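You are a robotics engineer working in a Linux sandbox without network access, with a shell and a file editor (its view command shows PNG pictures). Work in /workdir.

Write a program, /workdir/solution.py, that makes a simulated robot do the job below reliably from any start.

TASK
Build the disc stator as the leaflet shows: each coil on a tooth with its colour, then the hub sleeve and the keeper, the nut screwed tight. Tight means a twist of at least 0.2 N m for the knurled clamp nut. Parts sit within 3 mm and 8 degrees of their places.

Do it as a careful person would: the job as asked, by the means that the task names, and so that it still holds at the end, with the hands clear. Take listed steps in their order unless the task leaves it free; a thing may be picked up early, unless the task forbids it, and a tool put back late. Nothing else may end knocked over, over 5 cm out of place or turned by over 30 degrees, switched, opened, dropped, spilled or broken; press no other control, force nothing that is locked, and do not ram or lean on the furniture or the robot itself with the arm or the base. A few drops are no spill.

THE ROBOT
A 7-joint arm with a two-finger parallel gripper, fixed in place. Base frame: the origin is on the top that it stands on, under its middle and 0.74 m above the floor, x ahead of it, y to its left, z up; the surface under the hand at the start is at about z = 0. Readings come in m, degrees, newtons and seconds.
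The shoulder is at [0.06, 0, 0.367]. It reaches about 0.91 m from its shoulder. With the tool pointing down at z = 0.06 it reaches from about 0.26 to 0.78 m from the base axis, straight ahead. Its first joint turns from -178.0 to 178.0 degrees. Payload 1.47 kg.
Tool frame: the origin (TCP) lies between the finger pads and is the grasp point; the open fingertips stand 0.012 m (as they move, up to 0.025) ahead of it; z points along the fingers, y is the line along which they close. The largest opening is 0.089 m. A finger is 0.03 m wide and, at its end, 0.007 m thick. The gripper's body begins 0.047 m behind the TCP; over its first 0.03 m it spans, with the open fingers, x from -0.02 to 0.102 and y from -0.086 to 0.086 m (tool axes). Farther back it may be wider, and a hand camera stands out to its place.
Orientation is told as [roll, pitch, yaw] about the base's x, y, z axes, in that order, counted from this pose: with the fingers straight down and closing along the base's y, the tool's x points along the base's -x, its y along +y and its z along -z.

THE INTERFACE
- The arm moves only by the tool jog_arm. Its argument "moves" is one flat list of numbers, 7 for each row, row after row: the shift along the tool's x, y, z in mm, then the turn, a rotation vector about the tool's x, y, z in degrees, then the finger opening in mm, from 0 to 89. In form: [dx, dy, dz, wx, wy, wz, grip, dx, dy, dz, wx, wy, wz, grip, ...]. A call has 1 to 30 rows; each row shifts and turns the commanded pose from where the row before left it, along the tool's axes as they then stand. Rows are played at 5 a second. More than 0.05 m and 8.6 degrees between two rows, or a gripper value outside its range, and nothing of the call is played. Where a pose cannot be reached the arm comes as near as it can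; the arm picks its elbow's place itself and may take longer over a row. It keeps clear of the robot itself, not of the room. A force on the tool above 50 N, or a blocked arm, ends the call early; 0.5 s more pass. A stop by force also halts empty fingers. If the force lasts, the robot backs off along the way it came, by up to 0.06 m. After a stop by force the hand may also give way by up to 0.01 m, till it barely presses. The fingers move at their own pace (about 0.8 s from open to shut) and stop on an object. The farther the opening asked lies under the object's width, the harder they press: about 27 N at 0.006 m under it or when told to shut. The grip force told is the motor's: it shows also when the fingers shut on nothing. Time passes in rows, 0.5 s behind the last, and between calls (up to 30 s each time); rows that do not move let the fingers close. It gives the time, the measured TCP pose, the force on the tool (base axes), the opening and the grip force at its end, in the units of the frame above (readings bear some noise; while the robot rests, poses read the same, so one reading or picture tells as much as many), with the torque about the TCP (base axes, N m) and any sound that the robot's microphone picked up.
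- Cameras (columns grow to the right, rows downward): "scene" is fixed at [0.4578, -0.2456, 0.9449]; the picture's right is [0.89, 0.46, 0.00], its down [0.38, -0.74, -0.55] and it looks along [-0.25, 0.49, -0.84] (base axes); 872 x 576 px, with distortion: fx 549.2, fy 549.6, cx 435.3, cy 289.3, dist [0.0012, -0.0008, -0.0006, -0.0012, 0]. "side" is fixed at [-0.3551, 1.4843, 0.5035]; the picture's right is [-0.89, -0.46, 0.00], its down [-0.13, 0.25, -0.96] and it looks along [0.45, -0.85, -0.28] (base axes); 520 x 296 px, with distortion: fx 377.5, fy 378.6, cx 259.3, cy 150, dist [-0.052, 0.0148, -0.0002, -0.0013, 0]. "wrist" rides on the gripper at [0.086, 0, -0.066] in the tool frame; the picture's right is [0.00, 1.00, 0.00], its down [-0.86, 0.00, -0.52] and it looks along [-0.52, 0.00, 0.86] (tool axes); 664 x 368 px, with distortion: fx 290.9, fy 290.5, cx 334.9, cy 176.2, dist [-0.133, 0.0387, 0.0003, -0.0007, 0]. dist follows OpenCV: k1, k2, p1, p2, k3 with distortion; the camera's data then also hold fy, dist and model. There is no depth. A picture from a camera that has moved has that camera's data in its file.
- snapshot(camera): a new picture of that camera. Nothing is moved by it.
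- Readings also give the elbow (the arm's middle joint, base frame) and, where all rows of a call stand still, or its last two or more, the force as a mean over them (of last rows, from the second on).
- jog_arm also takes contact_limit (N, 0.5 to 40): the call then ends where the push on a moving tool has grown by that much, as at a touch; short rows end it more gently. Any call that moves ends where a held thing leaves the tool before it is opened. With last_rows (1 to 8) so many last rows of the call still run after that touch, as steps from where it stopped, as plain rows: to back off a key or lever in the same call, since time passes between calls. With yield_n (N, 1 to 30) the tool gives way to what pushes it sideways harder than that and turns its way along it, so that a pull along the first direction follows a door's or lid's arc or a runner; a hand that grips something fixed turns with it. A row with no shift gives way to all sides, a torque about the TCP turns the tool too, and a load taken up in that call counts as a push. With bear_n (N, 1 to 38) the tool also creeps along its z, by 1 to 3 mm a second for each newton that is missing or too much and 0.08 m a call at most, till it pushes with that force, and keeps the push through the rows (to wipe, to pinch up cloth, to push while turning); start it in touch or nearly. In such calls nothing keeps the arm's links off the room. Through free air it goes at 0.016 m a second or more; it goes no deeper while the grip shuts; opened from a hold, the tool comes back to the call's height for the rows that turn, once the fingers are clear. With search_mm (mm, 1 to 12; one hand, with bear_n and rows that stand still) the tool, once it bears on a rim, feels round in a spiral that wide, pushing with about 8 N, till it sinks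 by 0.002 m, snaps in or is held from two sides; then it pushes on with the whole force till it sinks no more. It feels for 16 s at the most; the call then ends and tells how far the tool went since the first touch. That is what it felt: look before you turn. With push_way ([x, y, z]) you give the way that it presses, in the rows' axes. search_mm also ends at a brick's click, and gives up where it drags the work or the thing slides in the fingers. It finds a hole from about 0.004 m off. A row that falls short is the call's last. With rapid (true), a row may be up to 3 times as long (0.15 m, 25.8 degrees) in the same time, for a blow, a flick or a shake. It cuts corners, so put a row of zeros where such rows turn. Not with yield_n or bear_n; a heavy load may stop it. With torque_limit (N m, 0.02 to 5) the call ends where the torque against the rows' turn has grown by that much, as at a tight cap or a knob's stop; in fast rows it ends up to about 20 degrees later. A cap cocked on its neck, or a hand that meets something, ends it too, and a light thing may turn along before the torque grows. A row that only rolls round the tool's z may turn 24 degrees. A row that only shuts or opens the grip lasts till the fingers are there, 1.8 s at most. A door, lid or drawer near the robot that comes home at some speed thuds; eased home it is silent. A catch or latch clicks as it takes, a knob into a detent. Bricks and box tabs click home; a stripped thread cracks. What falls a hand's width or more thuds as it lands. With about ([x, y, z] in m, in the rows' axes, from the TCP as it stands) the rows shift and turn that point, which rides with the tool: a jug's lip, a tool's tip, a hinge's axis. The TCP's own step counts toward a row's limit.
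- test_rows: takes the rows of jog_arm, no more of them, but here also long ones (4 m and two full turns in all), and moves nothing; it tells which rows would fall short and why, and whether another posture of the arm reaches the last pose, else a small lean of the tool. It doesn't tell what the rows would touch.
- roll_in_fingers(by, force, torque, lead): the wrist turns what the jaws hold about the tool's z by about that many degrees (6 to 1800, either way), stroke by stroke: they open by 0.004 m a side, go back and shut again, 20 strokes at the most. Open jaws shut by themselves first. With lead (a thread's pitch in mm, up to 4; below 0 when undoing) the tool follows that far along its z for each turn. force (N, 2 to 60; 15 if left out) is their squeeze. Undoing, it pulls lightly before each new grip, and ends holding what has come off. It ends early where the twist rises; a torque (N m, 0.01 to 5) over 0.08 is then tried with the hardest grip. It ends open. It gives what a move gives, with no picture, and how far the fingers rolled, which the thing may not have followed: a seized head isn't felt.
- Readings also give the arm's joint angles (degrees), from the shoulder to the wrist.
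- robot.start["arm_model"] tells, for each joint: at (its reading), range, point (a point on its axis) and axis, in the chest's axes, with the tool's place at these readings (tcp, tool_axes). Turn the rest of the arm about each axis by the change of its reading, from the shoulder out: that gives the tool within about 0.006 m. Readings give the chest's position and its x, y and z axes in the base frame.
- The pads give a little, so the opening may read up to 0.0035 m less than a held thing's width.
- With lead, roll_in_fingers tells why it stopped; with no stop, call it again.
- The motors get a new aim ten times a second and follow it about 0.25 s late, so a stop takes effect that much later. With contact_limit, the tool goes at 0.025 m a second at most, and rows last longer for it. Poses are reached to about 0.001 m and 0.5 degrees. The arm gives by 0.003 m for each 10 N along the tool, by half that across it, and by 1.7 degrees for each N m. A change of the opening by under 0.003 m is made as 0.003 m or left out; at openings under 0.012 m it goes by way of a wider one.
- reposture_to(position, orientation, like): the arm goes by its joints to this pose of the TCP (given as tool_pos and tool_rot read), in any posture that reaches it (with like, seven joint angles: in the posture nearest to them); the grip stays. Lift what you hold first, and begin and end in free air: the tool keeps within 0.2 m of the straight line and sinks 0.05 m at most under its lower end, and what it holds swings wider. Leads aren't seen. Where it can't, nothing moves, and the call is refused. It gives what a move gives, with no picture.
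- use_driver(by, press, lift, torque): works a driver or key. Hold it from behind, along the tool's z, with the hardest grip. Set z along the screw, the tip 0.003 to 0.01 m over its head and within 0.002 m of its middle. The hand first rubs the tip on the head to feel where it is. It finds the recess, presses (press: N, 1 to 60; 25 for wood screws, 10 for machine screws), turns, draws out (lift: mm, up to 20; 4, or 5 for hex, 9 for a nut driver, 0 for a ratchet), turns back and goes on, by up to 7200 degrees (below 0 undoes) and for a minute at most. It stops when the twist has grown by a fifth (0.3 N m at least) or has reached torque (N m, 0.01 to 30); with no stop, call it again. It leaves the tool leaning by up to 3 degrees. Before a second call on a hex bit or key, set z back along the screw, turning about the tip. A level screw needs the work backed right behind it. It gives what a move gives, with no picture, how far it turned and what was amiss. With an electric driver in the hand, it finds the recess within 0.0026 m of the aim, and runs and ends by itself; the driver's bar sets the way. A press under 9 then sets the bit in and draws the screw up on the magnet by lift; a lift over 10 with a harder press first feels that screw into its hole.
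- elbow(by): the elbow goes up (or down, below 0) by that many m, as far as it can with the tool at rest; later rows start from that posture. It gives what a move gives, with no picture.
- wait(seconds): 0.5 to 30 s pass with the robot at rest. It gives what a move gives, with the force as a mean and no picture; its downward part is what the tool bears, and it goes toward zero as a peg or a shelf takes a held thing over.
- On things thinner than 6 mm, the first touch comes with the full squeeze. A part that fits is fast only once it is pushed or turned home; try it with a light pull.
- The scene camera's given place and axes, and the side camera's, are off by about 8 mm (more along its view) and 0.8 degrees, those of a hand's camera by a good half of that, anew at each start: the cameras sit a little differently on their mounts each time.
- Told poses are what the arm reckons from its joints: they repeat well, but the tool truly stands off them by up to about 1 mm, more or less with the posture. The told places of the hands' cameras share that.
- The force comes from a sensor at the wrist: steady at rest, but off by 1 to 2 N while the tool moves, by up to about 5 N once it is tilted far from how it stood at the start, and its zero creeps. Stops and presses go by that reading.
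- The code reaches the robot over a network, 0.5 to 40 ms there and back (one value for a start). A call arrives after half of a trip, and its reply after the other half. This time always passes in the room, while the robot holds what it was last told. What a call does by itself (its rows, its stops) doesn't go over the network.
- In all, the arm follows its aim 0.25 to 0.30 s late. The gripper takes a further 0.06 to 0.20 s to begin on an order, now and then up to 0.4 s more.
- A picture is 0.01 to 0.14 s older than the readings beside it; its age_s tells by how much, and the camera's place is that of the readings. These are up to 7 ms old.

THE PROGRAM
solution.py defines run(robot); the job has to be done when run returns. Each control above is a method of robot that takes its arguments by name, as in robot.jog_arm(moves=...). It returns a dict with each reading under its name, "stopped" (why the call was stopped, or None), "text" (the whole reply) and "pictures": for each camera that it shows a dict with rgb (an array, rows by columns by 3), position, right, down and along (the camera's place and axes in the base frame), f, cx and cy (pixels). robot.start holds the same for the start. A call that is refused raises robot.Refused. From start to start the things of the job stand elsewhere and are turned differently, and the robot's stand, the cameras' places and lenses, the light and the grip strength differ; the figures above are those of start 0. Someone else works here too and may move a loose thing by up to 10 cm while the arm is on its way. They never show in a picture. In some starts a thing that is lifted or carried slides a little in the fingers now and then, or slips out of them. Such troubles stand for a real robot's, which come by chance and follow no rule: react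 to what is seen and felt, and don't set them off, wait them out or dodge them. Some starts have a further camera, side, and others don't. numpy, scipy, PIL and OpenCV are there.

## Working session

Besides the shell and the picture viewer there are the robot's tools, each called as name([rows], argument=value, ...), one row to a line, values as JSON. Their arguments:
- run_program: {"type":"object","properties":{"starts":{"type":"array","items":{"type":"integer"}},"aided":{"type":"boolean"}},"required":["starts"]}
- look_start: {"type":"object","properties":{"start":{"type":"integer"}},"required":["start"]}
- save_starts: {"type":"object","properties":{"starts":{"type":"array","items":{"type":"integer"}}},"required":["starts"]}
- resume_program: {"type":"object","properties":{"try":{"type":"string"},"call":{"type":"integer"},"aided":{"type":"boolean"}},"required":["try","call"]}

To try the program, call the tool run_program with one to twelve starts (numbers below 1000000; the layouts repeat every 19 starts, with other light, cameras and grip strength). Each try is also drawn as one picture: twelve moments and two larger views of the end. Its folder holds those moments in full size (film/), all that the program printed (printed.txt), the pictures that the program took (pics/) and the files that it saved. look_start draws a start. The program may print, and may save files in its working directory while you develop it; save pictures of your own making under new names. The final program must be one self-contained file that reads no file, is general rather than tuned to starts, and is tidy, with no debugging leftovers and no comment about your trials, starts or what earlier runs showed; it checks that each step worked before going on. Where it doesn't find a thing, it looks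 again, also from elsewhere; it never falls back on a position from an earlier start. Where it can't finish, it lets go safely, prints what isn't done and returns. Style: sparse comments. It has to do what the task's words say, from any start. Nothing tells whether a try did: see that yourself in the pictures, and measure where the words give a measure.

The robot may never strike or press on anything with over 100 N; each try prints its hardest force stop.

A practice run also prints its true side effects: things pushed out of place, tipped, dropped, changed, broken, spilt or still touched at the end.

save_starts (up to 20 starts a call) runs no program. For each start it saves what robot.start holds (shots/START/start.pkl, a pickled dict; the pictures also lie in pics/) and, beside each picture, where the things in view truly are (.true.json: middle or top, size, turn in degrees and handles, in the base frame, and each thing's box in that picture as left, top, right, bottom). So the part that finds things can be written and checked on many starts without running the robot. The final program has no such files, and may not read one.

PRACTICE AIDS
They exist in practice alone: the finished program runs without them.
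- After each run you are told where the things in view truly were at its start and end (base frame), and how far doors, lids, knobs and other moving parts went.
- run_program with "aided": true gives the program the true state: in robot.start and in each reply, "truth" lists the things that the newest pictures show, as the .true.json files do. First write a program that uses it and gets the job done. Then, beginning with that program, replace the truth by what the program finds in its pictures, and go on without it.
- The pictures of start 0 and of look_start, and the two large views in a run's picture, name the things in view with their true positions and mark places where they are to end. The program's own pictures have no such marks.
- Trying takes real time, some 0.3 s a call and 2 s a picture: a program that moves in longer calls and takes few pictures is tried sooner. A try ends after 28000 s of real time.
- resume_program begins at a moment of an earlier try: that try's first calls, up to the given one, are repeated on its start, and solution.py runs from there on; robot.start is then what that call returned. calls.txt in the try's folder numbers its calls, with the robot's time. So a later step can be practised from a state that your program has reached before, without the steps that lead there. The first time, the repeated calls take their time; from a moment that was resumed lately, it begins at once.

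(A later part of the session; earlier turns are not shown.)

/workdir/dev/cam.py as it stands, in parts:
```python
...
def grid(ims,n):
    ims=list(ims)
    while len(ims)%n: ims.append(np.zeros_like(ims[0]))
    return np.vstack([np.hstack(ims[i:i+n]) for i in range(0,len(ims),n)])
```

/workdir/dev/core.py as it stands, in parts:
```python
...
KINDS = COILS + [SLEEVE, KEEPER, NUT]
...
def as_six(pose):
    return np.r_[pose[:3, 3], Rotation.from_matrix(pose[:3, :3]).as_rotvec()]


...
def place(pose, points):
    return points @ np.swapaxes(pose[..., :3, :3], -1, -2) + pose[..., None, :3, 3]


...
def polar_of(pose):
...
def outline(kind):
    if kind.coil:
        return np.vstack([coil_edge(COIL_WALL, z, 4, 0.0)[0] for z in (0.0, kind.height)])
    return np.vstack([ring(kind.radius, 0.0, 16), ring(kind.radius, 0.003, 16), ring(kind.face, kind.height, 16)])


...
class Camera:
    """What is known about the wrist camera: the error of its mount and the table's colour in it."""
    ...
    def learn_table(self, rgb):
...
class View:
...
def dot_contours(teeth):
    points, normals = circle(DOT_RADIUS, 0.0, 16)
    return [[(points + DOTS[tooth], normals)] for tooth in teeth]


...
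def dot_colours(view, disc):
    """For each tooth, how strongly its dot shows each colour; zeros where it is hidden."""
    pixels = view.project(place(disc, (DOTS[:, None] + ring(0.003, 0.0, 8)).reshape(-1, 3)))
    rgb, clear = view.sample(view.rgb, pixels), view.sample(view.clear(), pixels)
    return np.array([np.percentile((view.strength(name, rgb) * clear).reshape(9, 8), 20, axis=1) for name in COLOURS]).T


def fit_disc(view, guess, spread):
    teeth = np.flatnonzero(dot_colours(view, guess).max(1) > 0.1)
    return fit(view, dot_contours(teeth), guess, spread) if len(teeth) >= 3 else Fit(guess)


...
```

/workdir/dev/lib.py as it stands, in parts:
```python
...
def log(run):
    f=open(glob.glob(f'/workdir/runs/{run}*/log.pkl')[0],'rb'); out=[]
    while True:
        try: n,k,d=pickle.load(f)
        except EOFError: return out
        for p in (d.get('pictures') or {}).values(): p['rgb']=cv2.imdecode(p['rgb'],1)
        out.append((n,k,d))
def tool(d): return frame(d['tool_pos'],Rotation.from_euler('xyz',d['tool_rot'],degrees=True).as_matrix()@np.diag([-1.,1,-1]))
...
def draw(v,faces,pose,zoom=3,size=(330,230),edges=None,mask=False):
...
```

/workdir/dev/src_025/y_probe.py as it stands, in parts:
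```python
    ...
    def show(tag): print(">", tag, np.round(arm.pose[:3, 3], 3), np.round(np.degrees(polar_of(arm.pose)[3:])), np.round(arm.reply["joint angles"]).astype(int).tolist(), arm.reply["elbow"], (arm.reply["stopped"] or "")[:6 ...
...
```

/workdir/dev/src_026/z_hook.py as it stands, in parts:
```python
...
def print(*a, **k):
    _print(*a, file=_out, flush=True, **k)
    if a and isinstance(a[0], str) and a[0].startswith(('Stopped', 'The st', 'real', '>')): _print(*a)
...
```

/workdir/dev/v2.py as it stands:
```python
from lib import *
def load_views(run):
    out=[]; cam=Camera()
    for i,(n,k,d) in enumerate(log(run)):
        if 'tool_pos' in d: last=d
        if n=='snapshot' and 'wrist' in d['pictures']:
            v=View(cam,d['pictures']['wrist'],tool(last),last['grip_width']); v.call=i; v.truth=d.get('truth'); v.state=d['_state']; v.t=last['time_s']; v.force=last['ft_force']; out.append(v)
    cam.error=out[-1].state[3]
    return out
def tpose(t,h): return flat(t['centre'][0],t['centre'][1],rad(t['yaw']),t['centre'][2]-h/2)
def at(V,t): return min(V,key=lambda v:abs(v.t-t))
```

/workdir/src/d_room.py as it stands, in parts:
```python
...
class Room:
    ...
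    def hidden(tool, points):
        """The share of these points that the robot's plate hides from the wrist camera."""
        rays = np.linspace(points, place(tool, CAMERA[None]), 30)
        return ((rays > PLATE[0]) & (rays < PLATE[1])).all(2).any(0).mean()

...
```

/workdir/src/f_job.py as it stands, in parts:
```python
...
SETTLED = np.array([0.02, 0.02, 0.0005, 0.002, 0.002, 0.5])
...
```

```bash
cd /workdir; sed -n '/DROP sleeve/,$p' runs/028_start1022/dev.txt | grep -v "elbow" | cut -c1-150 | head -150; echo; sed -n '/pick nut/,$p' runs/028_start1023/dev.txt | cut -c1-170 | head -70
```

```text
> DROP sleeve r 0.002 [([0.409, 0.091, 0.046], 0)] 490.0
  TROUBLE the sleeve part slipped out of the fingers 490.0
  search sleeve [0.35 0.08 0.02] 1
  search sleeve [0.35 0.08 0.02] 1
  search sleeve [0.35 0.08 0.02] 1
 disc q 0.83 [-1.3 -0.7  1.   0.1]
  rough 0.84 [0.41  0.09  0.046] 3
  search sleeve [0.41 0.09 0.05] 1
  search sleeve [0.41 0.09 0.05] 1
  search sleeve [0.41 0.09 0.05] 1
> fallen sleeve 0.72 [0.408 0.091 0.046] 2 517.3
  rough 0.68 [0.405 0.105 0.05 ] 63
  rough 0.58 [0.337 0.144 0.047] 58
  search sleeve [0.34 0.14 0.05] 1
  search sleeve [0.34 0.14 0.05] 1
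  search sleeve [0.34 0.14 0.05] 1
> fallen sleeve 0.61 [0.319 0.122 0.071] 88 536.7
  rough 0.42 [0.352 0.063 0.072] 59
  search sleeve [0.35 0.06 0.07] 1
  search sleeve [0.35 0.06 0.07] 1
  search sleeve [0.35 0.06 0.07] 1
> fallen sleeve 0.52 [0.354 0.052 0.082] 72 555.2
  rough 0.15 [0.431 0.081 0.048] 47
  rough -0.22 [ 0.379 -0.006  0.013] 90
  straighten [-32.   0.  51. 110.  -0.  70.   0.] [-32.   0.  51. 110.  -0.  70.   0.] 
  straighten [-22.  -0.  58. 110.   0.  70.  -0.] [-22.  -0.  58. 110.   0.  70.   0.] 
  straighten [ 17.   0. -16. 110.   1.  70.  -0.] [ 17.   0. -16. 110.   0.  70.  -0.] 
 disc q 1.00 [ 0.5 -1.   0.  -0. ]
  rough 0.78 [0.41  0.09  0.049] 1
  straighten [-45.  -0.  54. 110.   0.  70.  -0.] [-45.   0.  54. 110.  -0.  70.   0.] 
  search sleeve [0.41 0.09 0.05] 1
  search sleeve [0.41 0.09 0.05] 1
  search sleeve [0.41 0.09 0.05] 1
> fallen sleeve 0.74 [0.409 0.09  0.046] 4 658.4
 pick sleeve [0.409 0.089] 8/0.3 w 0.0276 J7 -33.8 t 672.4
 pick sleeve [0.497 0.082] 0/0.0 w 0.0276 J7 3.9 t 687.6
  held q 0.66[-1.   0.4  0.4  0.  -0.3  6.6] disc q 0.43 [-0.5 -0.1  0.3  0. ]
  held q 0.90[-0.7 -0.4  0.4  0.  -0.2 -5.7] disc q 0.58 [-1.  -1.   0.8  0.1]
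  in h 47.0 [-1.  -0.6] [1.0, 0.4, -0.1] True
  felt h 1.1 [-0.3, -0.3, 0.9] stopped in row 2: it sank and bears again, or is h 703.1
  seated q 0.73 [-0.1  0.1  4.2  0.3  0.4  0. ]
  pressed 1.8 True
  straighten [ 34.  -1.  55. 111.   1.  70.  -1.] [ 34.  -0.  56. 110.   0.  70.  -0.] 
 pick keeper [0.059 0.247] 0/0.0 w 0.0335 J7 71.2 t 727.0
  short row 1, 2, 3 (row 1: the arm would meet the robot's body; short by 0.168 m and 35.0 degrees; another posture of
  TROUBLE the arm cannot get to the disc that way 728.0
  held q 0.71[ 0.6 -1.3  0.4 -0.7 -0.   3.2] pick keeper [0.24  0.279] 0/0.0 w 0.0335 J7 29.7 t 739.1
> DROP keeper r 0.001 [([0.353, 0.089, 0.061], 37)] 745.3
  TROUBLE the keeper part slipped out of the fingers 745.3
  search keeper [0.35 0.08 0.02] 1
  search keeper [0.35 0.08 0.02] 1
  search keeper [0.35 0.08 0.02] 1
 disc q 0.72 [-0.8 -0.7  0.8  0.1]
  rough 0.83 [0.353 0.088 0.062] 34
  search keeper [0.35 0.09 0.06] 1
  search keeper [0.35 0.09 0.06] 1
  search keeper [0.35 0.09 0.06] 1
> fallen keeper 0.71 [0.353 0.087 0.064] 34 770.4
 pick keeper [0.35  0.083] 0/0.0 w 0.0335 J7 23.9 t 782.5
 pick keeper [0.458 0.24 ] 0/0.0 w 0.0333 J7 10.7 t 794.7
  held q 0.50/0.84[ 2.5 -2.6  3.7  0.3  0.1 -1.6] disc q 0.46 [-0.3 -0.8  0.2  0. ]
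  held q 0.78[-0.3  0.5  0.5  0.1  0.1 -1.4] disc q 0.34 [-1.3 -0.1  0.2 -0.3]
  in h 28.0 [-0.4  0.1] [1.5, 0.1, -0.5] True
  felt h 4.1 [0.3, 0.9, 0.8] stopped in row 2: it sank and bears again, or is h 812.2
  seated q 0.69 [ 0.2 -0.3  4.  -1.1  0.9  0. ]
  pressed 1.4 True
 pick nut [0.407 0.367] 0/0.0 w 0.0281 J7 20.0 t 824.8
> DROP nut r 0.035 [] 830.3
  TROUBLE the nut part slipped out of the fingers 830.3
  search nut [0.37 0.11 0.02] 0
 pick nut [0.418 0.201] 0/0.0 w 0.0281 J7 13.9 t 836.5
> DROP nut r 0.035 [([0.898, 0.06, 0.014], 57)] 841.3
  TROUBLE the nut part slipped out of the fingers 841.3
  search nut [0.37 0.11 0.02] 1
  search nut [0.37 0.11 0.02] 1
  search nut [0.37 0.11 0.02] 1
 disc q 0.97 [-1.  -0.5  1.2  0. ]
  rough 0.66 [0.311 0.045 0.047] 58
  search nut [0.31 0.04 0.05] 1
  search nut [0.31 0.04 0.05] 1
  search nut [0.31 0.04 0.05] 1
> fallen nut 0.40 [0.306 0.046 0.045] 140 865.7
  rough 0.59 [0.309 0.119 0.047] 61
  search nut [0.31 0.12 0.05] 1
  search nut [0.31 0.12 0.05] 1
  search nut [0.31 0.12 0.05] 1
> fallen nut 0.39 [0.308 0.123 0.052] 141 886.2
  rough 0.54 [0.347 0.031 0.046] 62
  search nut [0.35 0.03 0.05] 1
  straighten [-96. -20.  86. 109.  20.  74. -16.] [-12.   0.  11. 110.   0.  70.  -0.] 
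  search nut [0.35 0.03 0.05] 1
  search nut [0.35 0.03 0.05] 1
> fallen nut 0.38 [0.334 0.024 0.046] 137 911.1
  rough 0.25 [0.301 0.027 0.036] 34
  rough 0.22 [0.303 0.132 0.046] 37
  rough -0.04 [0.331 0.005 0.027] 74
  short row 2 (row 2: the arm would meet the robot's body; short by 0.011 m and 1.0 degrees; another posture of the ar
  straighten [ 54.  -0.  35. 110.   0.  70.  -0.] [ 55.   0.  35. 110.  -0.  70.   0.] 
  straighten [  6.  23.  96. 109. -24.  74.  18.] [ 86.   0.   5. 110.  -0.  70.  -0.] 
  straighten [-27.  -1.  29. 110.   0.  70.  -0.] [-27.  -0.  29. 110.   0.  71.  -0.] 
 pick nut [0.884 0.043] 40/1.4 w 0.0281 J7 2.7 t 998.2
  held q 0.67[ 0.8 -0.5  0.3  0.  -0.  -0. ]  TROUBLE the nut part has gone 1009.7
  search nut [0.6  0.   0.02] 0
  TROUBLE the nut part has gone 1012.5
  search nut [ 0.61 -0.    0.02] 0
  TROUBLE the nut part has gone 1015.2
  search nut [ 0.6  -0.    0.02] 1
  search nut [ 0.6  -0.    0.02] 0
  TROUBLE the nut part has gone 1021.3
  search nut [0.6  0.   0.02] 0
  TROUBLE the nut part has gone 1024.8
  search nut [ 0.6  -0.    0.02] 0
  TROUBLE the nut part has gone 1029.6
  search nut [ 0.6  -0.    0.02] 0
  TROUBLE the nut part has gone 1033.0
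  search nut [ 0.6  -0.    0.02] 0
  TROUBLE the nut part has gone 1036.5
", line 1887, in <lambda>
    self.persist(lambda: self.add(kind), self.recover, 10)
                         ~~~~~~~~^^^^^^
  File "solution.py", line 1878, in add
    self.fit_part(kind)
    ~~~~~~~~~~~~~^^^^^^
  File "solution.py", line 1802, in fit_part
    self.pick(part, grasp, opening)
    ~~~~~~~~~^^^^^^^^^^^^^^^^^^^^^^
  File "solution.py", line 1533, in pick
    self.recheck(part, self.look(), 0.008)
    ~~~~~~~~~~~~^^^^^^^^^^^^^^^^^^^^^^^^^^
  File "solution.py", line 1574, in recheck
    raise Trouble(f"the {part.kind.name} part has gone")
<run_path>.Trouble: the nut part has gone

Stopped: the nut part has gone. Not done: 1 x nut, tightening the nut.
real 1220 s, cpu 180 s

 pick nut [ 0.618 -0.136] 0/0.0 w 0.0275 J7 6.8 t 460.8
> DROP nut r 0.104 [] 464.7
  TROUBLE the nut part slipped out of the fingers 464.7
  search nut [ 0.54 -0.12  0.02] 0
 pick nut [ 0.556 -0.164] 0/0.0 w 0.0275 J7 -4.6 t 472.4
> DROP nut r 0.035 [([0.686, -0.052, 0.014], 90)] 477.4
  TROUBLE the nut part slipped out of the fingers 477.4
  search nut [ 0.48 -0.08  0.02] 1
  search nut [ 0.48 -0.08  0.02] 1
  search nut [ 0.48 -0.08  0.02] 1
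 disc q 1.00 [-0.3  0.2 -0.2 -0. ]
  rough 0.42 [ 0.68  -0.057  0.016] 58
  search nut [ 0.68 -0.06  0.02] 1
  search nut [ 0.68 -0.06  0.02] 1
  search nut [ 0.68 -0.06  0.02] 1
> fallen nut 0.68 [ 0.684 -0.054  0.013] 92 502.1
  elbow [ 21.  48. -34.  30.  56.] [  8.  44. -16.  14.  52.] 
> drag [ 0.688 -0.059  0.049] [-0.08  0.    0.  ] [ 7. 18. -8.] -1.9 0.0066 [0.4, -0.1, -0.3]
  TROUBLE the nut part offers no grip 520.9
  search nut [ 0.6  -0.05  0.02] 1
  search nut [ 0.6  -0.05  0.02] 0
  TROUBLE the nut part has gone 529.8
  elbow [-51.  60.  43.   9.  16.] [-34.  52.  25.  49.  24.] 
  search nut [ 0.69 -0.05  0.02] 1
  search nut [ 0.69 -0.05  0.02] 0
  elbow [  9.  45. -33.  23.  80.] [  5.  43. -25.  18.  79.] 
  TROUBLE the nut part has gone 542.9
  elbow [-38.  52.  32.  49.  15.] [-24.  48.  16.  68.  24.] 
  search nut [ 0.69 -0.05  0.02] 1
  elbow [ 11.  44. -21.  18.  51.] [  3.  42. -10.   9.  50.] 
  search nut [ 0.69 -0.05  0.02] 0
  elbow [  8.  44. -30.  21.  80.] [  4.  43. -22.  15.  79.] 
  TROUBLE the nut part has gone 556.7
  elbow [-43.  54.  37.  38.  12.] [-15.  47.   4.  77.  31.] 
  search nut [ 0.69 -0.05  0.02] 1
  elbow [ 16.  45. -28.  24.  52.] [ 12.  44. -23.  20.  52.] 
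  search nut [ 0.69 -0.05  0.02] 0
  elbow [ 15.  48. -44.  31.  82.] [  2.  42. -18.  13.  78.] 
  TROUBLE the nut part has gone 568.5
  elbow [ 14.  56. -25.  28.  47.] [ 10.  54. -20.  22.  46.] 
  search nut [ 0.69 -0.05  0.02] 1
  search nut [ 0.69 -0.05  0.02] 0
  TROUBLE the nut part has gone 577.4
  search nut [ 0.69 -0.05  0.02] 1
  search nut [ 0.69 -0.05  0.02] 0
  TROUBLE the nut part has gone 587.1
  elbow [-47.  57.  39.  23.  18.] [-30.  50.  20.  54.  28.] 
  search nut [ 0.69 -0.05  0.02] 1
  search nut [ 0.69 -0.05  0.02] 0
  elbow [ 12.  45. -37.  26.  80.] [  6.  43. -27.  18.  78.] 
  TROUBLE the nut part has gone 598.2
", line 1887, in <lambda>
    self.persist(lambda: self.add(kind), self.recover, 10)
                         ~~~~~~~~^^^^^^
  File "solution.py", line 1878, in add
    self.fit_part(kind)
    ~~~~~~~~~~~~~^^^^^^
  File "solution.py", line 1802, in fit_part
    self.pick(part, grasp, opening)
    ~~~~~~~~~^^^^^^^^^^^^^^^^^^^^^^
  File "solution.py", line 1533, in pick
    self.recheck(part, self.look(), 0.008)
    ~~~~~~~~~~~~^^^^^^^^^^^^^^^^^^^^^^^^^^
  File "solution.py", line 1574, in recheck
    raise Trouble(f"the {part.kind.name} part has gone")
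<run_path>.Trouble: the nut part has gone

Stopped: the nut part has gone. Not done: 1 x nut, tightening the nut.
real 730 s, cpu 83 s
```

```bash
cd /workdir; grep -h "  pull" runs/02[0-8]*/dev.txt | sed 's/.*pull//' | sort -k2 -n | awk '{printf "(%s %s) ",$1,$2}'; echo; cd dev; python3 - <<'E'
from v2 import *
L=log('028_start204')
for i,(n,k,d) in enumerate(L):
    if 'tool_pos' in d and (404<d['time_s']<416 or 443<d['time_s']<475):
        tr=[(x['centre'],x.get('tilt')) for x in d.get('truth') or [] if 'disc' in x['name'] or 'nut' in x['name']]
        print(i,n[:3],len(k.get('moves',[]))//7,d['time_s'],d['tool_pos'],np.round(np.degrees(polar_of(tool(d))[3:])),d['grip_width'],d['ft_force'],np.round(d['joint angles']).astype(int).tolist(),(d['stopped'] or '')[15:45],tr)
        last=d
print(as_six(last['_state'][2]))
L=log('028_start1023'); ims=[]
for i,(n,k,d) in enumerate(L):
    if 'tool_pos' in d: t=d['time_s']
    if n=='snapshot' and 'wrist' in d['pictures'] and 490<t<531: ims.append(d['pictures']['wrist']['rgb']); print(i,t)
show(grid(ims[:6],3))
E
```

```text
(2.4 -15.6) (4.3 -10.4) (3.9 -8.1) (5.3 -8.0) (3.7 -7.9) (5.1 -7.9) (2.6 -7.0) (1.3 -6.6) (4.0 -6.5) (2.7 -6.4) (2.5 -6.3) (4.2 -6.3) (3.0 -6.1) (1.9 -5.8) (2.8 -5.8) (3.9 -5.8) (2.9 -5.7) (3.9 -5.5) (3.6 -5.4) (3.2 -5.3) (2.5 -5.1) (2.7 -4.8) (2.3 -4.6) (2.8 -4.6) (4.7 -4.4) (2.9 -4.3) (3.4 -4.0) (3.7 -3.8) (2.9 -3.7) (0.0 -2.1) (1.6 -1.7) (-0.2 -1.6) (-0.3 -1.4) (0.4 -1.1) (1.5 -0.8) (-0.5 -0.7) (0.2 -0.7) (1.9 -0.7) (0.5 -0.6) (2.0 -0.6) (3.4 -0.6) (-0.1 -0.5) (-0.1 -0.5) (-0.5 -0.5) (-0.7 -0.5) (2.6 -0.5) (2.8 -0.5) (3.4 -0.5) (4.0 -0.5) (2.9 -0.4) (3.1 -0.4) (3.1 -0.4) (3.6 -0.4) (3.7 -0.4) (3.9 -0.4) (1.0 -0.3) (1.8 -0.3) (3.1 -0.3) (4.2 -0.3) (-0.4 -0.2) (0.3 -0.2) (0.8 -0.2) (2.7 -0.2) (2.8 -0.2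) (2.9 -0.2) (3.1 -0.2) (3.4 -0.2) (3.6 -0.2) (3.6 -0.2) (3.6 -0.2) (2.6 -0.1) (4.0 -0.1) (0.1 0.0) (0.2 0.0) (ed [) (ed [) (ed [) (ed [) (ed [) (3.8 0.1) (-0.6 0.2) (0.2 0.8) 
328 jog 3 404.4 [0.4442, -0.2612, 0.0868] [-12.   0.   0.] 0.0275 [0.3, 0.8, 0.6] [-23, 26, -10, 130, 11, 26, -20] 3: the force on the tool chang [([0.445, -0.26, 0.029], 0), ([0.445, -0.26, 0.065], 0)]
329 jog 5 405.9 [0.4446, -0.2609, 0.0866] [28.  0.  0.] 0.0275 [-0.2, 3.2, 3.4] [-15, 27, -18, 129, 18, 27, 14]  [([0.445, -0.26, 0.029], 0), ([0.445, -0.26, 0.065], 0)]
330 jog 1 406.6 [0.4446, -0.2609, 0.0867] [28.  0.  0.] 0.0275 [2.8, 1.7, -4.0] [-15, 26, -18, 129, 18, 27, 14]  [([0.445, -0.26, 0.029], 0), ([0.445, -0.26, 0.065], 0)]
331 jog 5 408.3 [0.4439, -0.2621, 0.1008] [-12.   0.   0.] 0.0275 [0.4, 0.3, -0.4] [-23, 23, -11, 130, 10, 27, -19]  [([0.445, -0.26, 0.029], 0), ([0.447, -0.262, 0.074], 1)]
333 jog 1 409.2 [0.4434, -0.2605, 0.0982] [-12.  -0.   1.] 0.0275 [0.4, 0.3, -0.4] [-23, 24, -10, 129, 11, 28, -20]  [([0.445, -0.26, 0.029], 0), ([0.446, -0.26, 0.071], 1)]
334 jog 3 410.6 [0.4431, -0.2606, 0.0928] [-12.  -1.   1.] 0.0275 [0.4, 0.4, 0.6] [-23, 25, -10, 129, 11, 28, -20] 3: the force on the tool chang [([0.445, -0.26, 0.029], 0), ([0.445, -0.26, 0.065], 0)]
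335 jog 5 412.1 [0.4439, -0.2595, 0.0926] [28. -1.  1.] 0.0275 [0.2, 3.9, 3.7] [-15, 26, -18, 129, 18, 29, 14]  [([0.445, -0.26, 0.029], 0), ([0.445, -0.26, 0.065], 0)]
336 jog 1 412.8 [0.4439, -0.2595, 0.0927] [28. -1.  1.] 0.0275 [3.5, 2.9, -3.8] [-15, 26, -18, 129, 18, 29, 14]  [([0.445, -0.26, 0.029], 0), ([0.445, -0.26, 0.065], 0)]
337 jog 5 414.5 [0.4422, -0.2623, 0.1071] [-12.  -1.   1.] 0.0157 [0.2, 0.5, -0.1] [-23, 22, -12, 129, 10, 29, -20] 5: the held thing left the too [([0.445, -0.26, 0.029], 0), ([0.445, -0.26, 0.065], 0)]
339 jog 1 415.8 [0.4311, -0.2577, 0.1397] [-12.  -0.   0.] 0.07 [0.6, 0.1, 0.2] [-21, 16, -14, 132, 7, 32, -18]  [([0.445, -0.26, 0.029], 0), ([0.445, -0.26, 0.065], 0)]
356 jog 15 443.1 [0.4792, -0.239, 0.1105] [120.   0.   0.] 0.07 [0.2, 0.3, 0.1] [14, 33, -44, 124, 39, 38, 93]  [([0.445, -0.26, 0.029], 0), ([0.445, -0.26, 0.065], 0)]
361 jog 8 451.0 [0.4789, -0.2393, 0.1111] [-0. -0. -0.] 0.0392 [0.4, 0.4, 0.3] [-8, 26, -21, 125, 17, 32, -13]  [([0.445, -0.26, 0.029], 0), ([0.445, -0.26, 0.065], 0)]
362 jog 2 451.9 [0.4475, -0.2643, 0.0858] [-0.  1. -0.] 0.0416 [1.7, -2.8, 5.9] [-11, 28, -22, 128, 22, 27, -16]  [([0.445, -0.26, 0.029], 0), ([0.445, -0.26, 0.065], 0)]
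363 jog 1 453.3 [0.4498, -0.2575, 0.0844] [0. 0. 0.] 0.0239 [5.4, 7.0, 6.3] [-11, 28, -21, 128, 23, 27, -16]  [([0.445, -0.26, 0.029], 0), ([0.445, -0.26, 0.065], 0)]
364 jog 11 456.0 [0.4503, -0.2632, 0.0845] [88.  1.  0.] 0.0239 [8.8, -2.7, 1.4] [5, 33, -37, 127, 40, 31, 60]  [([0.445, -0.26, 0.029], 0), ([0.445, -0.26, 0.065], 0)]
365 jog 1 457.6 [0.4507, -0.2638, 0.0856] [88.  1.  0.] 0.0412 [1.2, -1.2, 3.0] [5, 33, -37, 127, 40, 31, 60]  [([0.445, -0.26, 0.029], 0), ([0.445, -0.26, 0.065], 0)]
366 jog 6 459.3 [0.4447, -0.2608, 0.0826] [-0.  0.  0.] 0.0419 [-0.8, 0.2, 3.9] [-12, 28, -20, 129, 21, 26, -16]  [([0.445, -0.26, 0.029], 0), ([0.445, -0.26, 0.065], 0)]
367 jog 1 460.0 [0.4444, -0.2614, 0.0816] [-0. -0. -0.] 0.0425 [-1.7, 0.1, 4.5] [-12, 28, -20, 129, 21, 26, -16]  [([0.445, -0.26, 0.029], 0), ([0.445, -0.26, 0.065], 0)]
368 jog 1 461.7 [0.4482, -0.257, 0.0821] [-0. -0.  1.] 0.0256 [3.6, 5.4, 3.4] [-12, 28, -20, 128, 22, 27, -16]  [([0.445, -0.26, 0.029], 0), ([0.445, -0.26, 0.065], 0)]
369 jog 11 464.4 [0.4509, -0.2615, 0.0821] [88.  1.  0.] 0.0256 [9.9, -2.3, 0.4] [4, 33, -36, 127, 39, 31, 60]  [([0.445, -0.26, 0.029], 0), ([0.445, -0.26, 0.065], 0)]
370 jog 1 465.8 [0.4513, -0.2618, 0.0832] [88.  1.  0.] 0.0416 [1.6, -0.2, 3.3] [4, 33, -36, 127, 39, 31, 60]  [([0.445, -0.26, 0.029], 0), ([0.445, -0.26, 0.065], 0)]
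371 jog 6 467.5 [0.4448, -0.2616, 0.082] [0. 0. 0.] 0.0419 [-0.3, 0.3, 3.8] [-14, 28, -19, 129, 20, 26, -14]  [([0.445, -0.26, 0.029], 0), ([0.445, -0.26, 0.065], 0)]
372 jog 1 468.2 [0.4448, -0.2617, 0.0817] [-0. -0. -0.] 0.0419 [-0.8, -0.2, 4.0] [-14, 28, -19, 128, 20, 27, -15]  [([0.445, -0.26, 0.029], 0), ([0.445, -0.26, 0.065], 0)]
373 jog 1 469.8 [0.4486, -0.2569, 0.0823] [0. 0. 0.] 0.0256 [3.8, 6.2, 5.2] [-13, 28, -19, 129, 20, 26, -14]  [([0.445, -0.26, 0.029], 0), ([0.445, -0.26, 0.065], 0)]
374 jog 11 472.5 [0.4508, -0.2615, 0.0824] [88.  0.  0.] 0.0256 [8.8, -1.5, 0.9] [3, 33, -35, 126, 37, 31, 62]  [([0.445, -0.26, 0.029], 0), ([0.445, -0.26, 0.065], 0)]
375 jog 1 473.9 [0.4512, -0.262, 0.0833] [88.  0.  0.] 0.0412 [1.5, -0.3, 3.0] [3, 33, -35, 126, 37, 31, 62]  [([0.445, -0.26, 0.029], 0), ([0.445, -0.26, 0.065], 0)]
[ 0.44494967 -0.26122101  0.          0.          0.          0.57763311]
396 494.7
399 498.4
402 502.1
411 522.2
414 524.4
417 529.8
```

View /workdir/v/a.png

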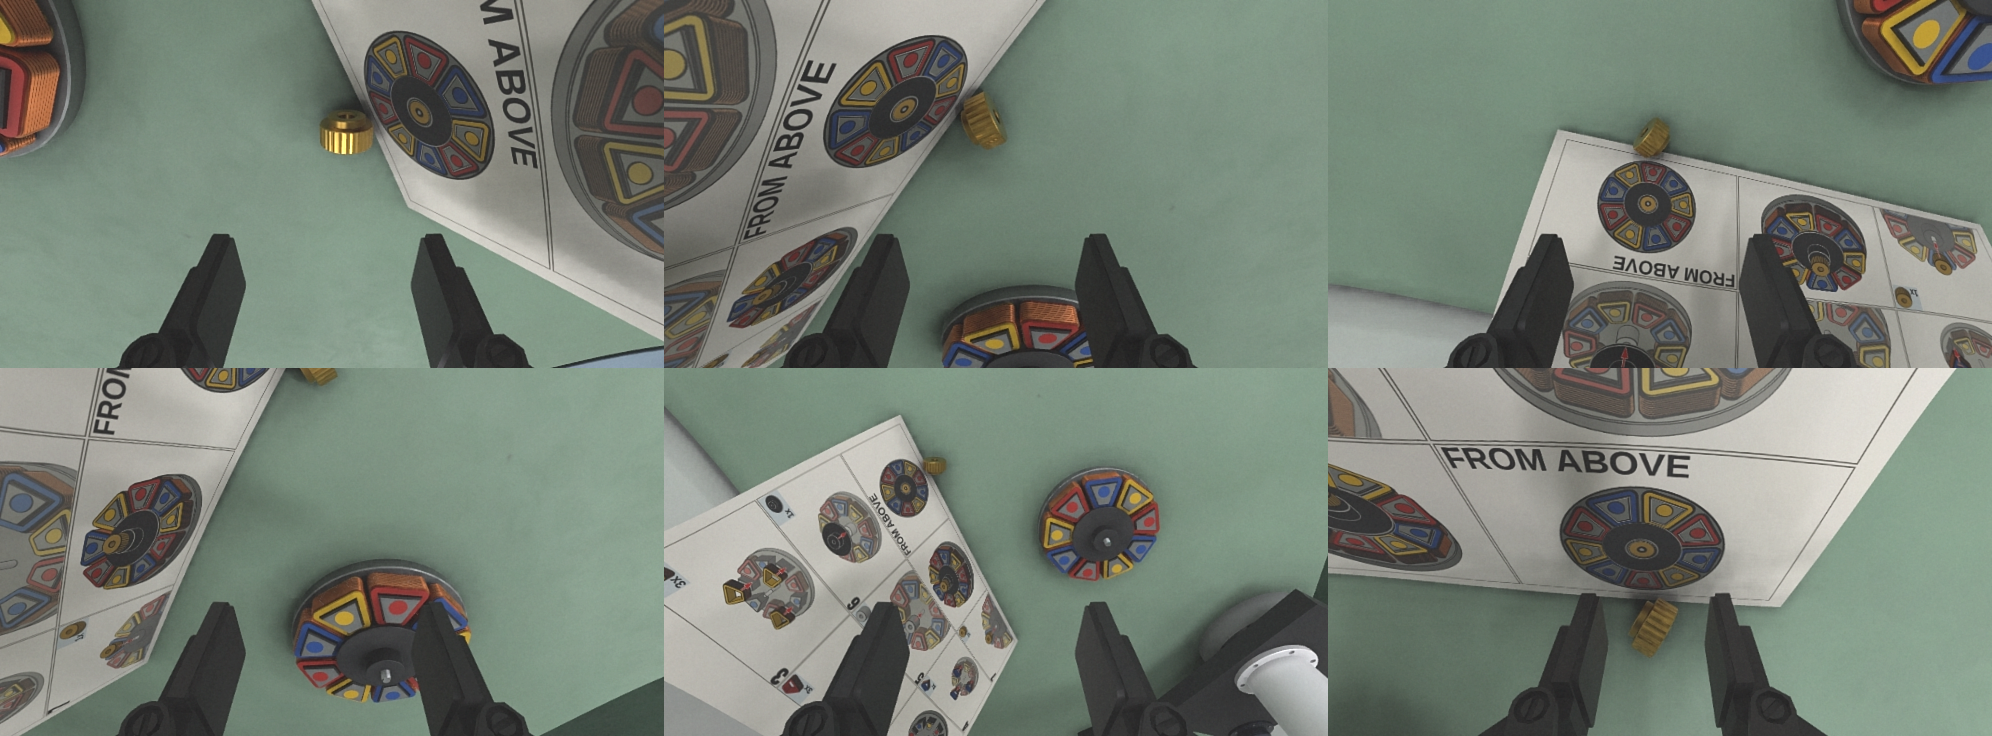

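```bash
cd /workdir/dev; python3 - <<'E'
from v2 import *
L=log('028_start204'); ims=[]
for i in (330,361,362,363,364,365,367,368,369):
    n,k,d=L[i]; print(i,list((d.get('pictures') or {})))
    if 'wrist' in (d.get('pictures') or {}): ims.append(d['pictures']['wrist']['rgb'])
if ims: show(grid(ims,3))
E
ls ../runs/028_start204/film | head -30
```

```text
330 []
361 []
362 []
363 []
364 []
365 []
367 []
368 []
369 []
00_0s.png
01_25s.png
02_73s.png
03_112s.png
04_145s.png
05_219s.png
06_271s.png
07_376s.png
08_468s.png
09_578s.png
10_794s.png
11_876s.png
```

```bash
cd /workdir/dev; python3 - <<'E'
from v2 import *
ims=[cv2.imread('/workdir/runs/028_start204/film/'+f)[...,::-1] for f in ('08_468s.png','09_578s.png','10_794s.png','11_876s.png')]
print(ims[0].shape); show(grid(ims,2),gain=1.1)
E
```

```text
(400, 640, 3)
```

View /workdir/v/a.png

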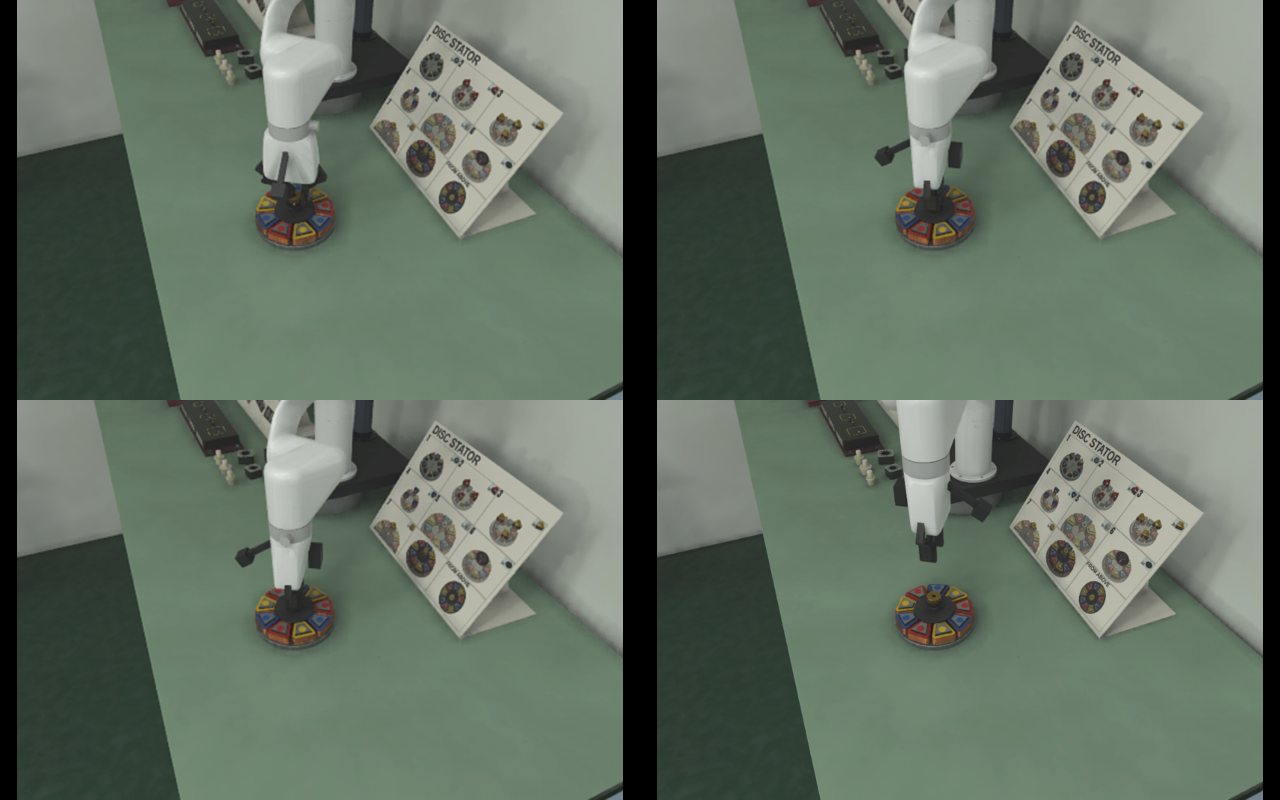

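```bash
cd /workdir/dev; grep -o "disc q [0-9.]*" ../runs/028_start1022/dev.txt | tr '\n' ' '; python3 - <<'E'
from v2 import *
L=log('028_start1022'); ims=[]
for i,(n,k,d) in enumerate(L):
    if 'tool_pos' in d: last=d
    if n=='snapshot' and 'wrist' in d['pictures'] and (690<last['time_s']<699 or 797<last['time_s']<808) and d['_state'][0]:
        cam=Camera(); cam.error=d['_state'][3]; cam.learn_table(np.float32(L[0][2]['pictures']['wrist']['rgb']))
        v=View(cam,d['pictures']['wrist'],tool(last),last['grip_width']); disc=d['_state'][2]
        K={k.name:k for k in KINDS}[d['_state'][0]]; v.hidden.append(place(v.tool@d['_state'][1],outline(K)))
        f=fit_disc(v,disc,SETTLED); print(i,f.quality,np.round(dot_colours(v,disc).max(1),2))
        ims.append(draw(v,dot_contours(range(9)),f.pose,zoom=2.2,size=(400,260),edges=f.edges,mask=True))
show(grid(ims[:4],2),gain=1.2)
E
```

```text
disc q 0.38 disc q 0.25 disc q 0.23 disc q 0.24 disc q 0.39 disc q 0.44 disc q 0.17 disc q 0.28 disc q 0.24 disc q 0.26 disc q 0.20 disc q 0.39 disc q 0.30 disc q 0.20 disc q 0.15 disc q 0.34 disc q 0.25 disc q 0.25 disc q 0.83 disc q 1.00 disc q 0.43 disc q 0.58 disc q 0.72 disc q 0.46 disc q 0.34 disc q 0.97 553 0.4270833333333333 [0.53 0.65 0.68 0.43 0.   0.   0.   0.64 0.73]
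556 0.9765625 [0.55 0.66 0.72 0.49 0.58 0.07 0.55 0.66 0.74]
559 0.5803571428571429 [0.53 0.62 0.69 0.44 0.   0.   0.49 0.64 0.73]
647 0.4625 [0.51 0.57 0.62 0.   0.   0.   0.   0.6  0.7 ]
650 0.9 [0.5  0.6  0.65 0.08 0.   0.   0.   0.59 0.69]
653 0.3375 [0.5  0.58 0.64 0.   0.   0.   0.   0.58 0.7 ]
```

View /workdir/v/a.png

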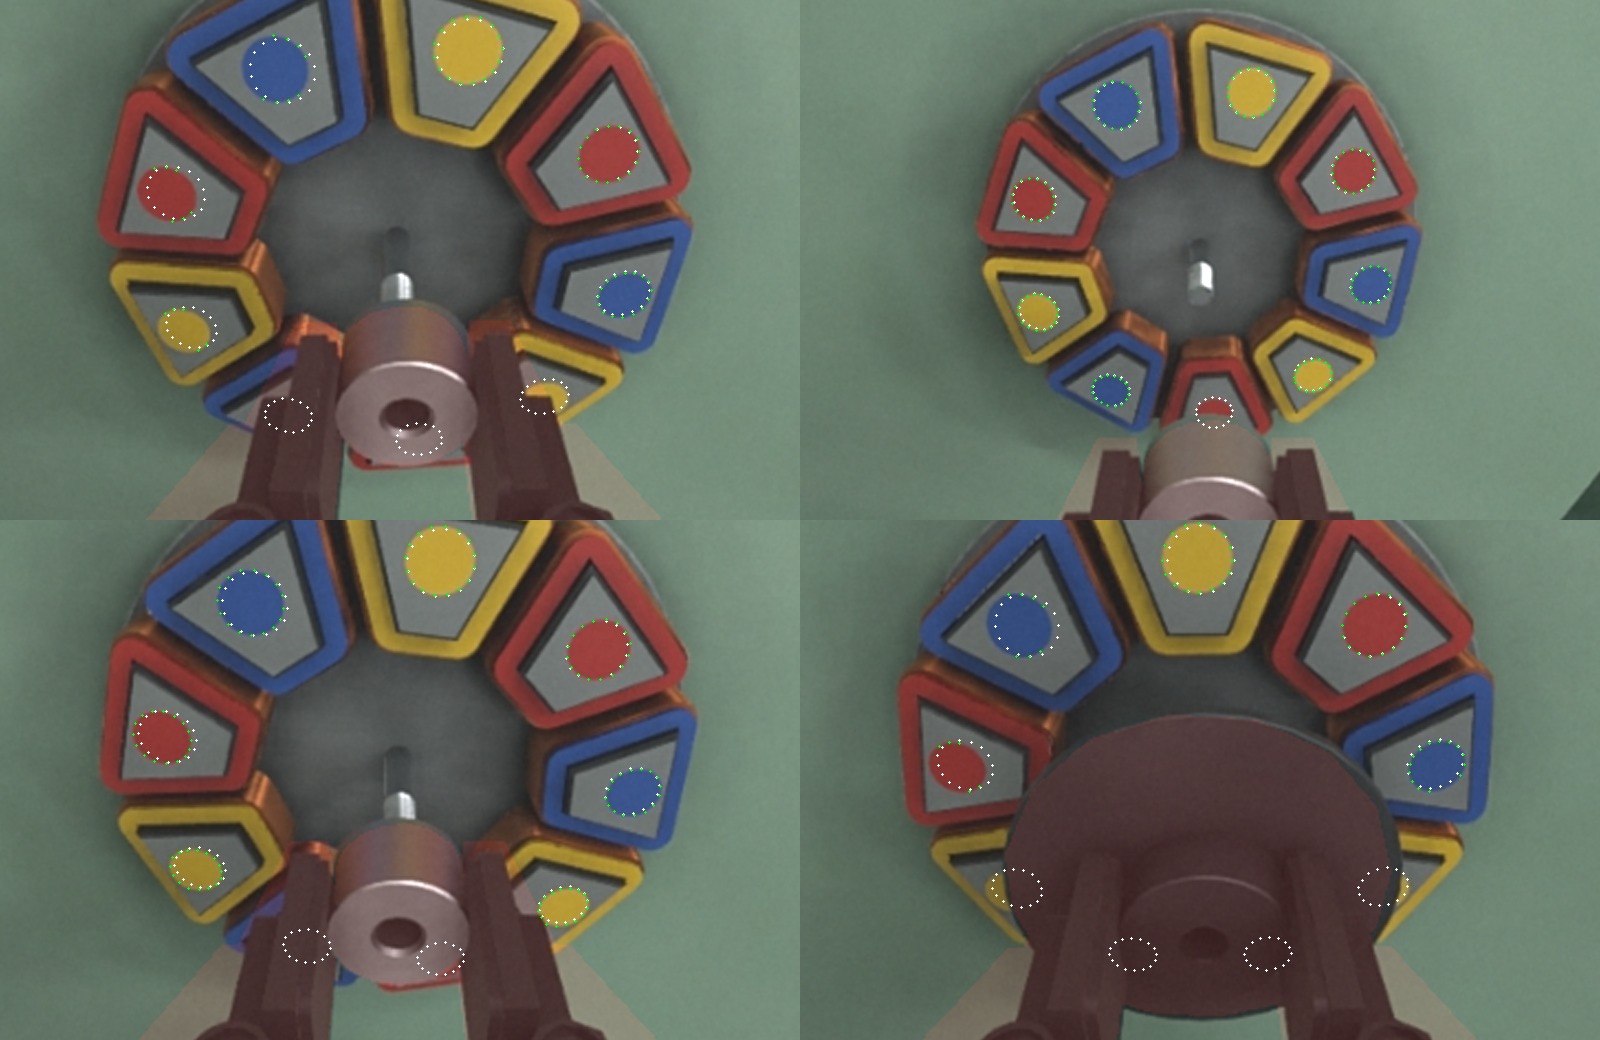

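```bash
cd /workdir/dev; head -30 ../runs/028_start1022/dev.txt | cut -c1-170; for r in ../runs/02[5-8]*/dev.txt; do echo $r $(grep "^cal" $r | cut -c1-60) "mean disc q" $(grep -o "disc q [0-9.]*" $r | awk '{s+=$3;n++}END{if(n)print s/n}'); done
```

```text
cwd /workdir/runs/028_start1022
  no route
  no route
  no route
  no route
  no route
  no route
  no route
  no route
  no route
  no route
  no route
  no route
  no route
  no route
  no route
  no route
  no route
  no route
  no route
  no route
  no route
cal 1 [ -0.    0.4 -16.9  -6.4   1.5   0.9] 0.25 [0.3524 0.0856 0.0493] ybrybrybr
[('kee', 0.96), ('yel', 0.87), ('red', 0.8), ('blu', 0.79), ('yel', 0.75), ('red', 0.71), ('blu', 0.63), ('red', 0.61), ('yel', 0.61)] False
  short row 3, 4 (row 3: the arm would meet the robot's body; short by 0.085 m and 14.0 degrees; another posture of th
 pick red [-0.124  0.282] 0/0.0 w 0.0421 J7 19.1 t 39.8
  elbow [ 90.  19.  25. -40.  12.] [ 90.  19.  25. -40.  12.] 
  short row 5 (row 5: the arm would meet the robot's body; short by 0.071 m and 9.0 degrees; another posture of the ar
  TROUBLE the arm cannot get to the disc that way 41.4
  elbow [ 90.  19.  25. -40.  12.] [ 90.  19.  25. -40.  12.] 
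../runs/025_start1007/dev.txt cal 10 [ 3.5 -0.7 -8.6 0.9 -2.5 -11.6] 0.18 [0.2459 0. mean disc q 0.8
../runs/025_start1008/dev.txt cal 11 [-1. 4.4 4.6 4.8 9.6 3.6] 0.32 [0.405 0.1549 0 mean disc q 0.995556
../runs/025_start1010/dev.txt cal 14 [-3.2 -0.7 -8.7 0.6 -3.6 -3. ] 0.23 [ 0.5182 -0.1563 mean disc q 1
../runs/025_start1012/dev.txt cal 10 [ 3.7 0.9 10.5 4. 3.1 3. ] 0.30 [0.3106 0.0072 0 mean disc q 1
../runs/025_start1013/dev.txt cal 10 [ 3.7 4. 8.9 3.3 -6.2 3.8] 0.33 [ 0.2412 -0.3764 mean disc q 0.999104
../runs/025_start147/dev.txt cal 9 [ 2. -4.8 3.1 1.2 3.3 0.5] 0.30 [ 0.4473 -0.2599 mean disc q 1
../runs/025_start148/dev.txt cal 3 [ 1.7 3.7 1.5 0. 2.9 -1.8] 0.16 [0.351 0.0836 0. mean disc q 0.945385
../runs/025_start156/dev.txt cal 8 [ -0.2 0.9 3.4 -11.8 -2. 2.1] 0.26 [ 0.2832 -0 mean disc q 0.998333
../runs/025_start165/dev.txt cal 9 [-1. -1.2 -1.3 5.5 -0.5 -7.5] 0.23 [0.23 0.1839 0. mean disc q 1
../runs/026_start1014/dev.txt cal 9 [ -2.5 -0.9 -12. 7.6 5.6 -8.3] 0.19 [0.2328 0.4 mean disc q 0.996667
../runs/026_start1015/dev.txt cal 11 [-7.7 2.8 -6.8 0.9 0.1 -2.2] 0.22 [ 0.2718 -0.2967 mean disc q 0.999167
../runs/026_start1016/dev.txt cal 6 [ 7.1 5.1 -0.7 7.6 0.5 1.1] 0.23 [ 0.2797 -0.405 mean disc q
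../runs/026_start1017/dev.txt cal 8 [-1.5 -1.3 -9.2 0.1 5.3 -4.2] 0.15 [ 0.1586 -0.2118 mean disc q 0.921538
../runs/026_start1018/dev.txt cal 9 [ 0.6 -1.8 -2. 1.5 -6.6 6.6] 0.18 [0.2303 0.3475 0. mean disc q 0.784286
../runs/026_start1019/dev.txt cal 11 [-3.3 -1.6 -8. 3.4 -3.3 -7.3] 0.27 [ 0.4173 -0.028 mean disc q 0.999167
../runs/026_start166/dev.txt cal 10 [-1.4 2.4 -4.2 1.2 1.2 -1.1] 0.26 [ 0.4461 -0.2596 mean disc q 1
../runs/026_start167/dev.txt cal 8 [-1.5 -2.8 2.8 4.9 0.2 -0.8] 0.26 [0.3499 0.0852 0. mean disc q 0.993333
../runs/027_start166/dev.txt mean disc q
../runs/028_start1020/dev.txt cal 5 [ -5.3 -4.5 2. -14.6 14.1 -13.8] 0.20 [0.2301 0.1 mean disc q 0.858
../runs/028_start1021/dev.txt cal 7 [-1.4 3.2 -1.8 4.5 2.1 -2.6] 0.24 [ 0.4472 -0.2598 mean disc q 1
../runs/028_start1022/dev.txt cal 1 [ -0. 0.4 -16.9 -6.4 1.5 0.9] 0.25 [0.3524 0.0 mean disc q 0.395769
../runs/028_start1023/dev.txt cal 6 [ 2.5 -3.1 2.3 0. 4.4 -0.3] 0.17 [ 0.4529 -0.0637 mean disc q 0.998462
../runs/028_start1024/dev.txt cal 9 [-2.4 1.1 0.6 0.6 3.7 0.1] 0.21 [ 0.3928 -0.019 mean disc q 0.992353
../runs/028_start161/dev.txt cal 9 [ 4.3 6.4 1.2 9.8 -0.6 6. ] 0.23 [ 0.2792 -0.4025 mean disc q 0.845385
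../runs/028_start163/dev.txt cal 10 [-2.1 -1.3 -1.8 -1. 5.2 6.6] 0.27 [0.2305 0.3486 0 mean disc q 0.988333
../runs/028_start185/dev.txt cal 7 [-1. 1.7 -2.8 -8.2 -5.1 5.9] 0.20 [ 0.4464 -0.2594 mean disc q 0.843846
../runs/028_start204/dev.txt cal 11 [-1.6 -6.6 5.8 -0.3 7.4 -0.2] 0.30 [ 0.4463 -0.2609 mean disc q 0.997857
```

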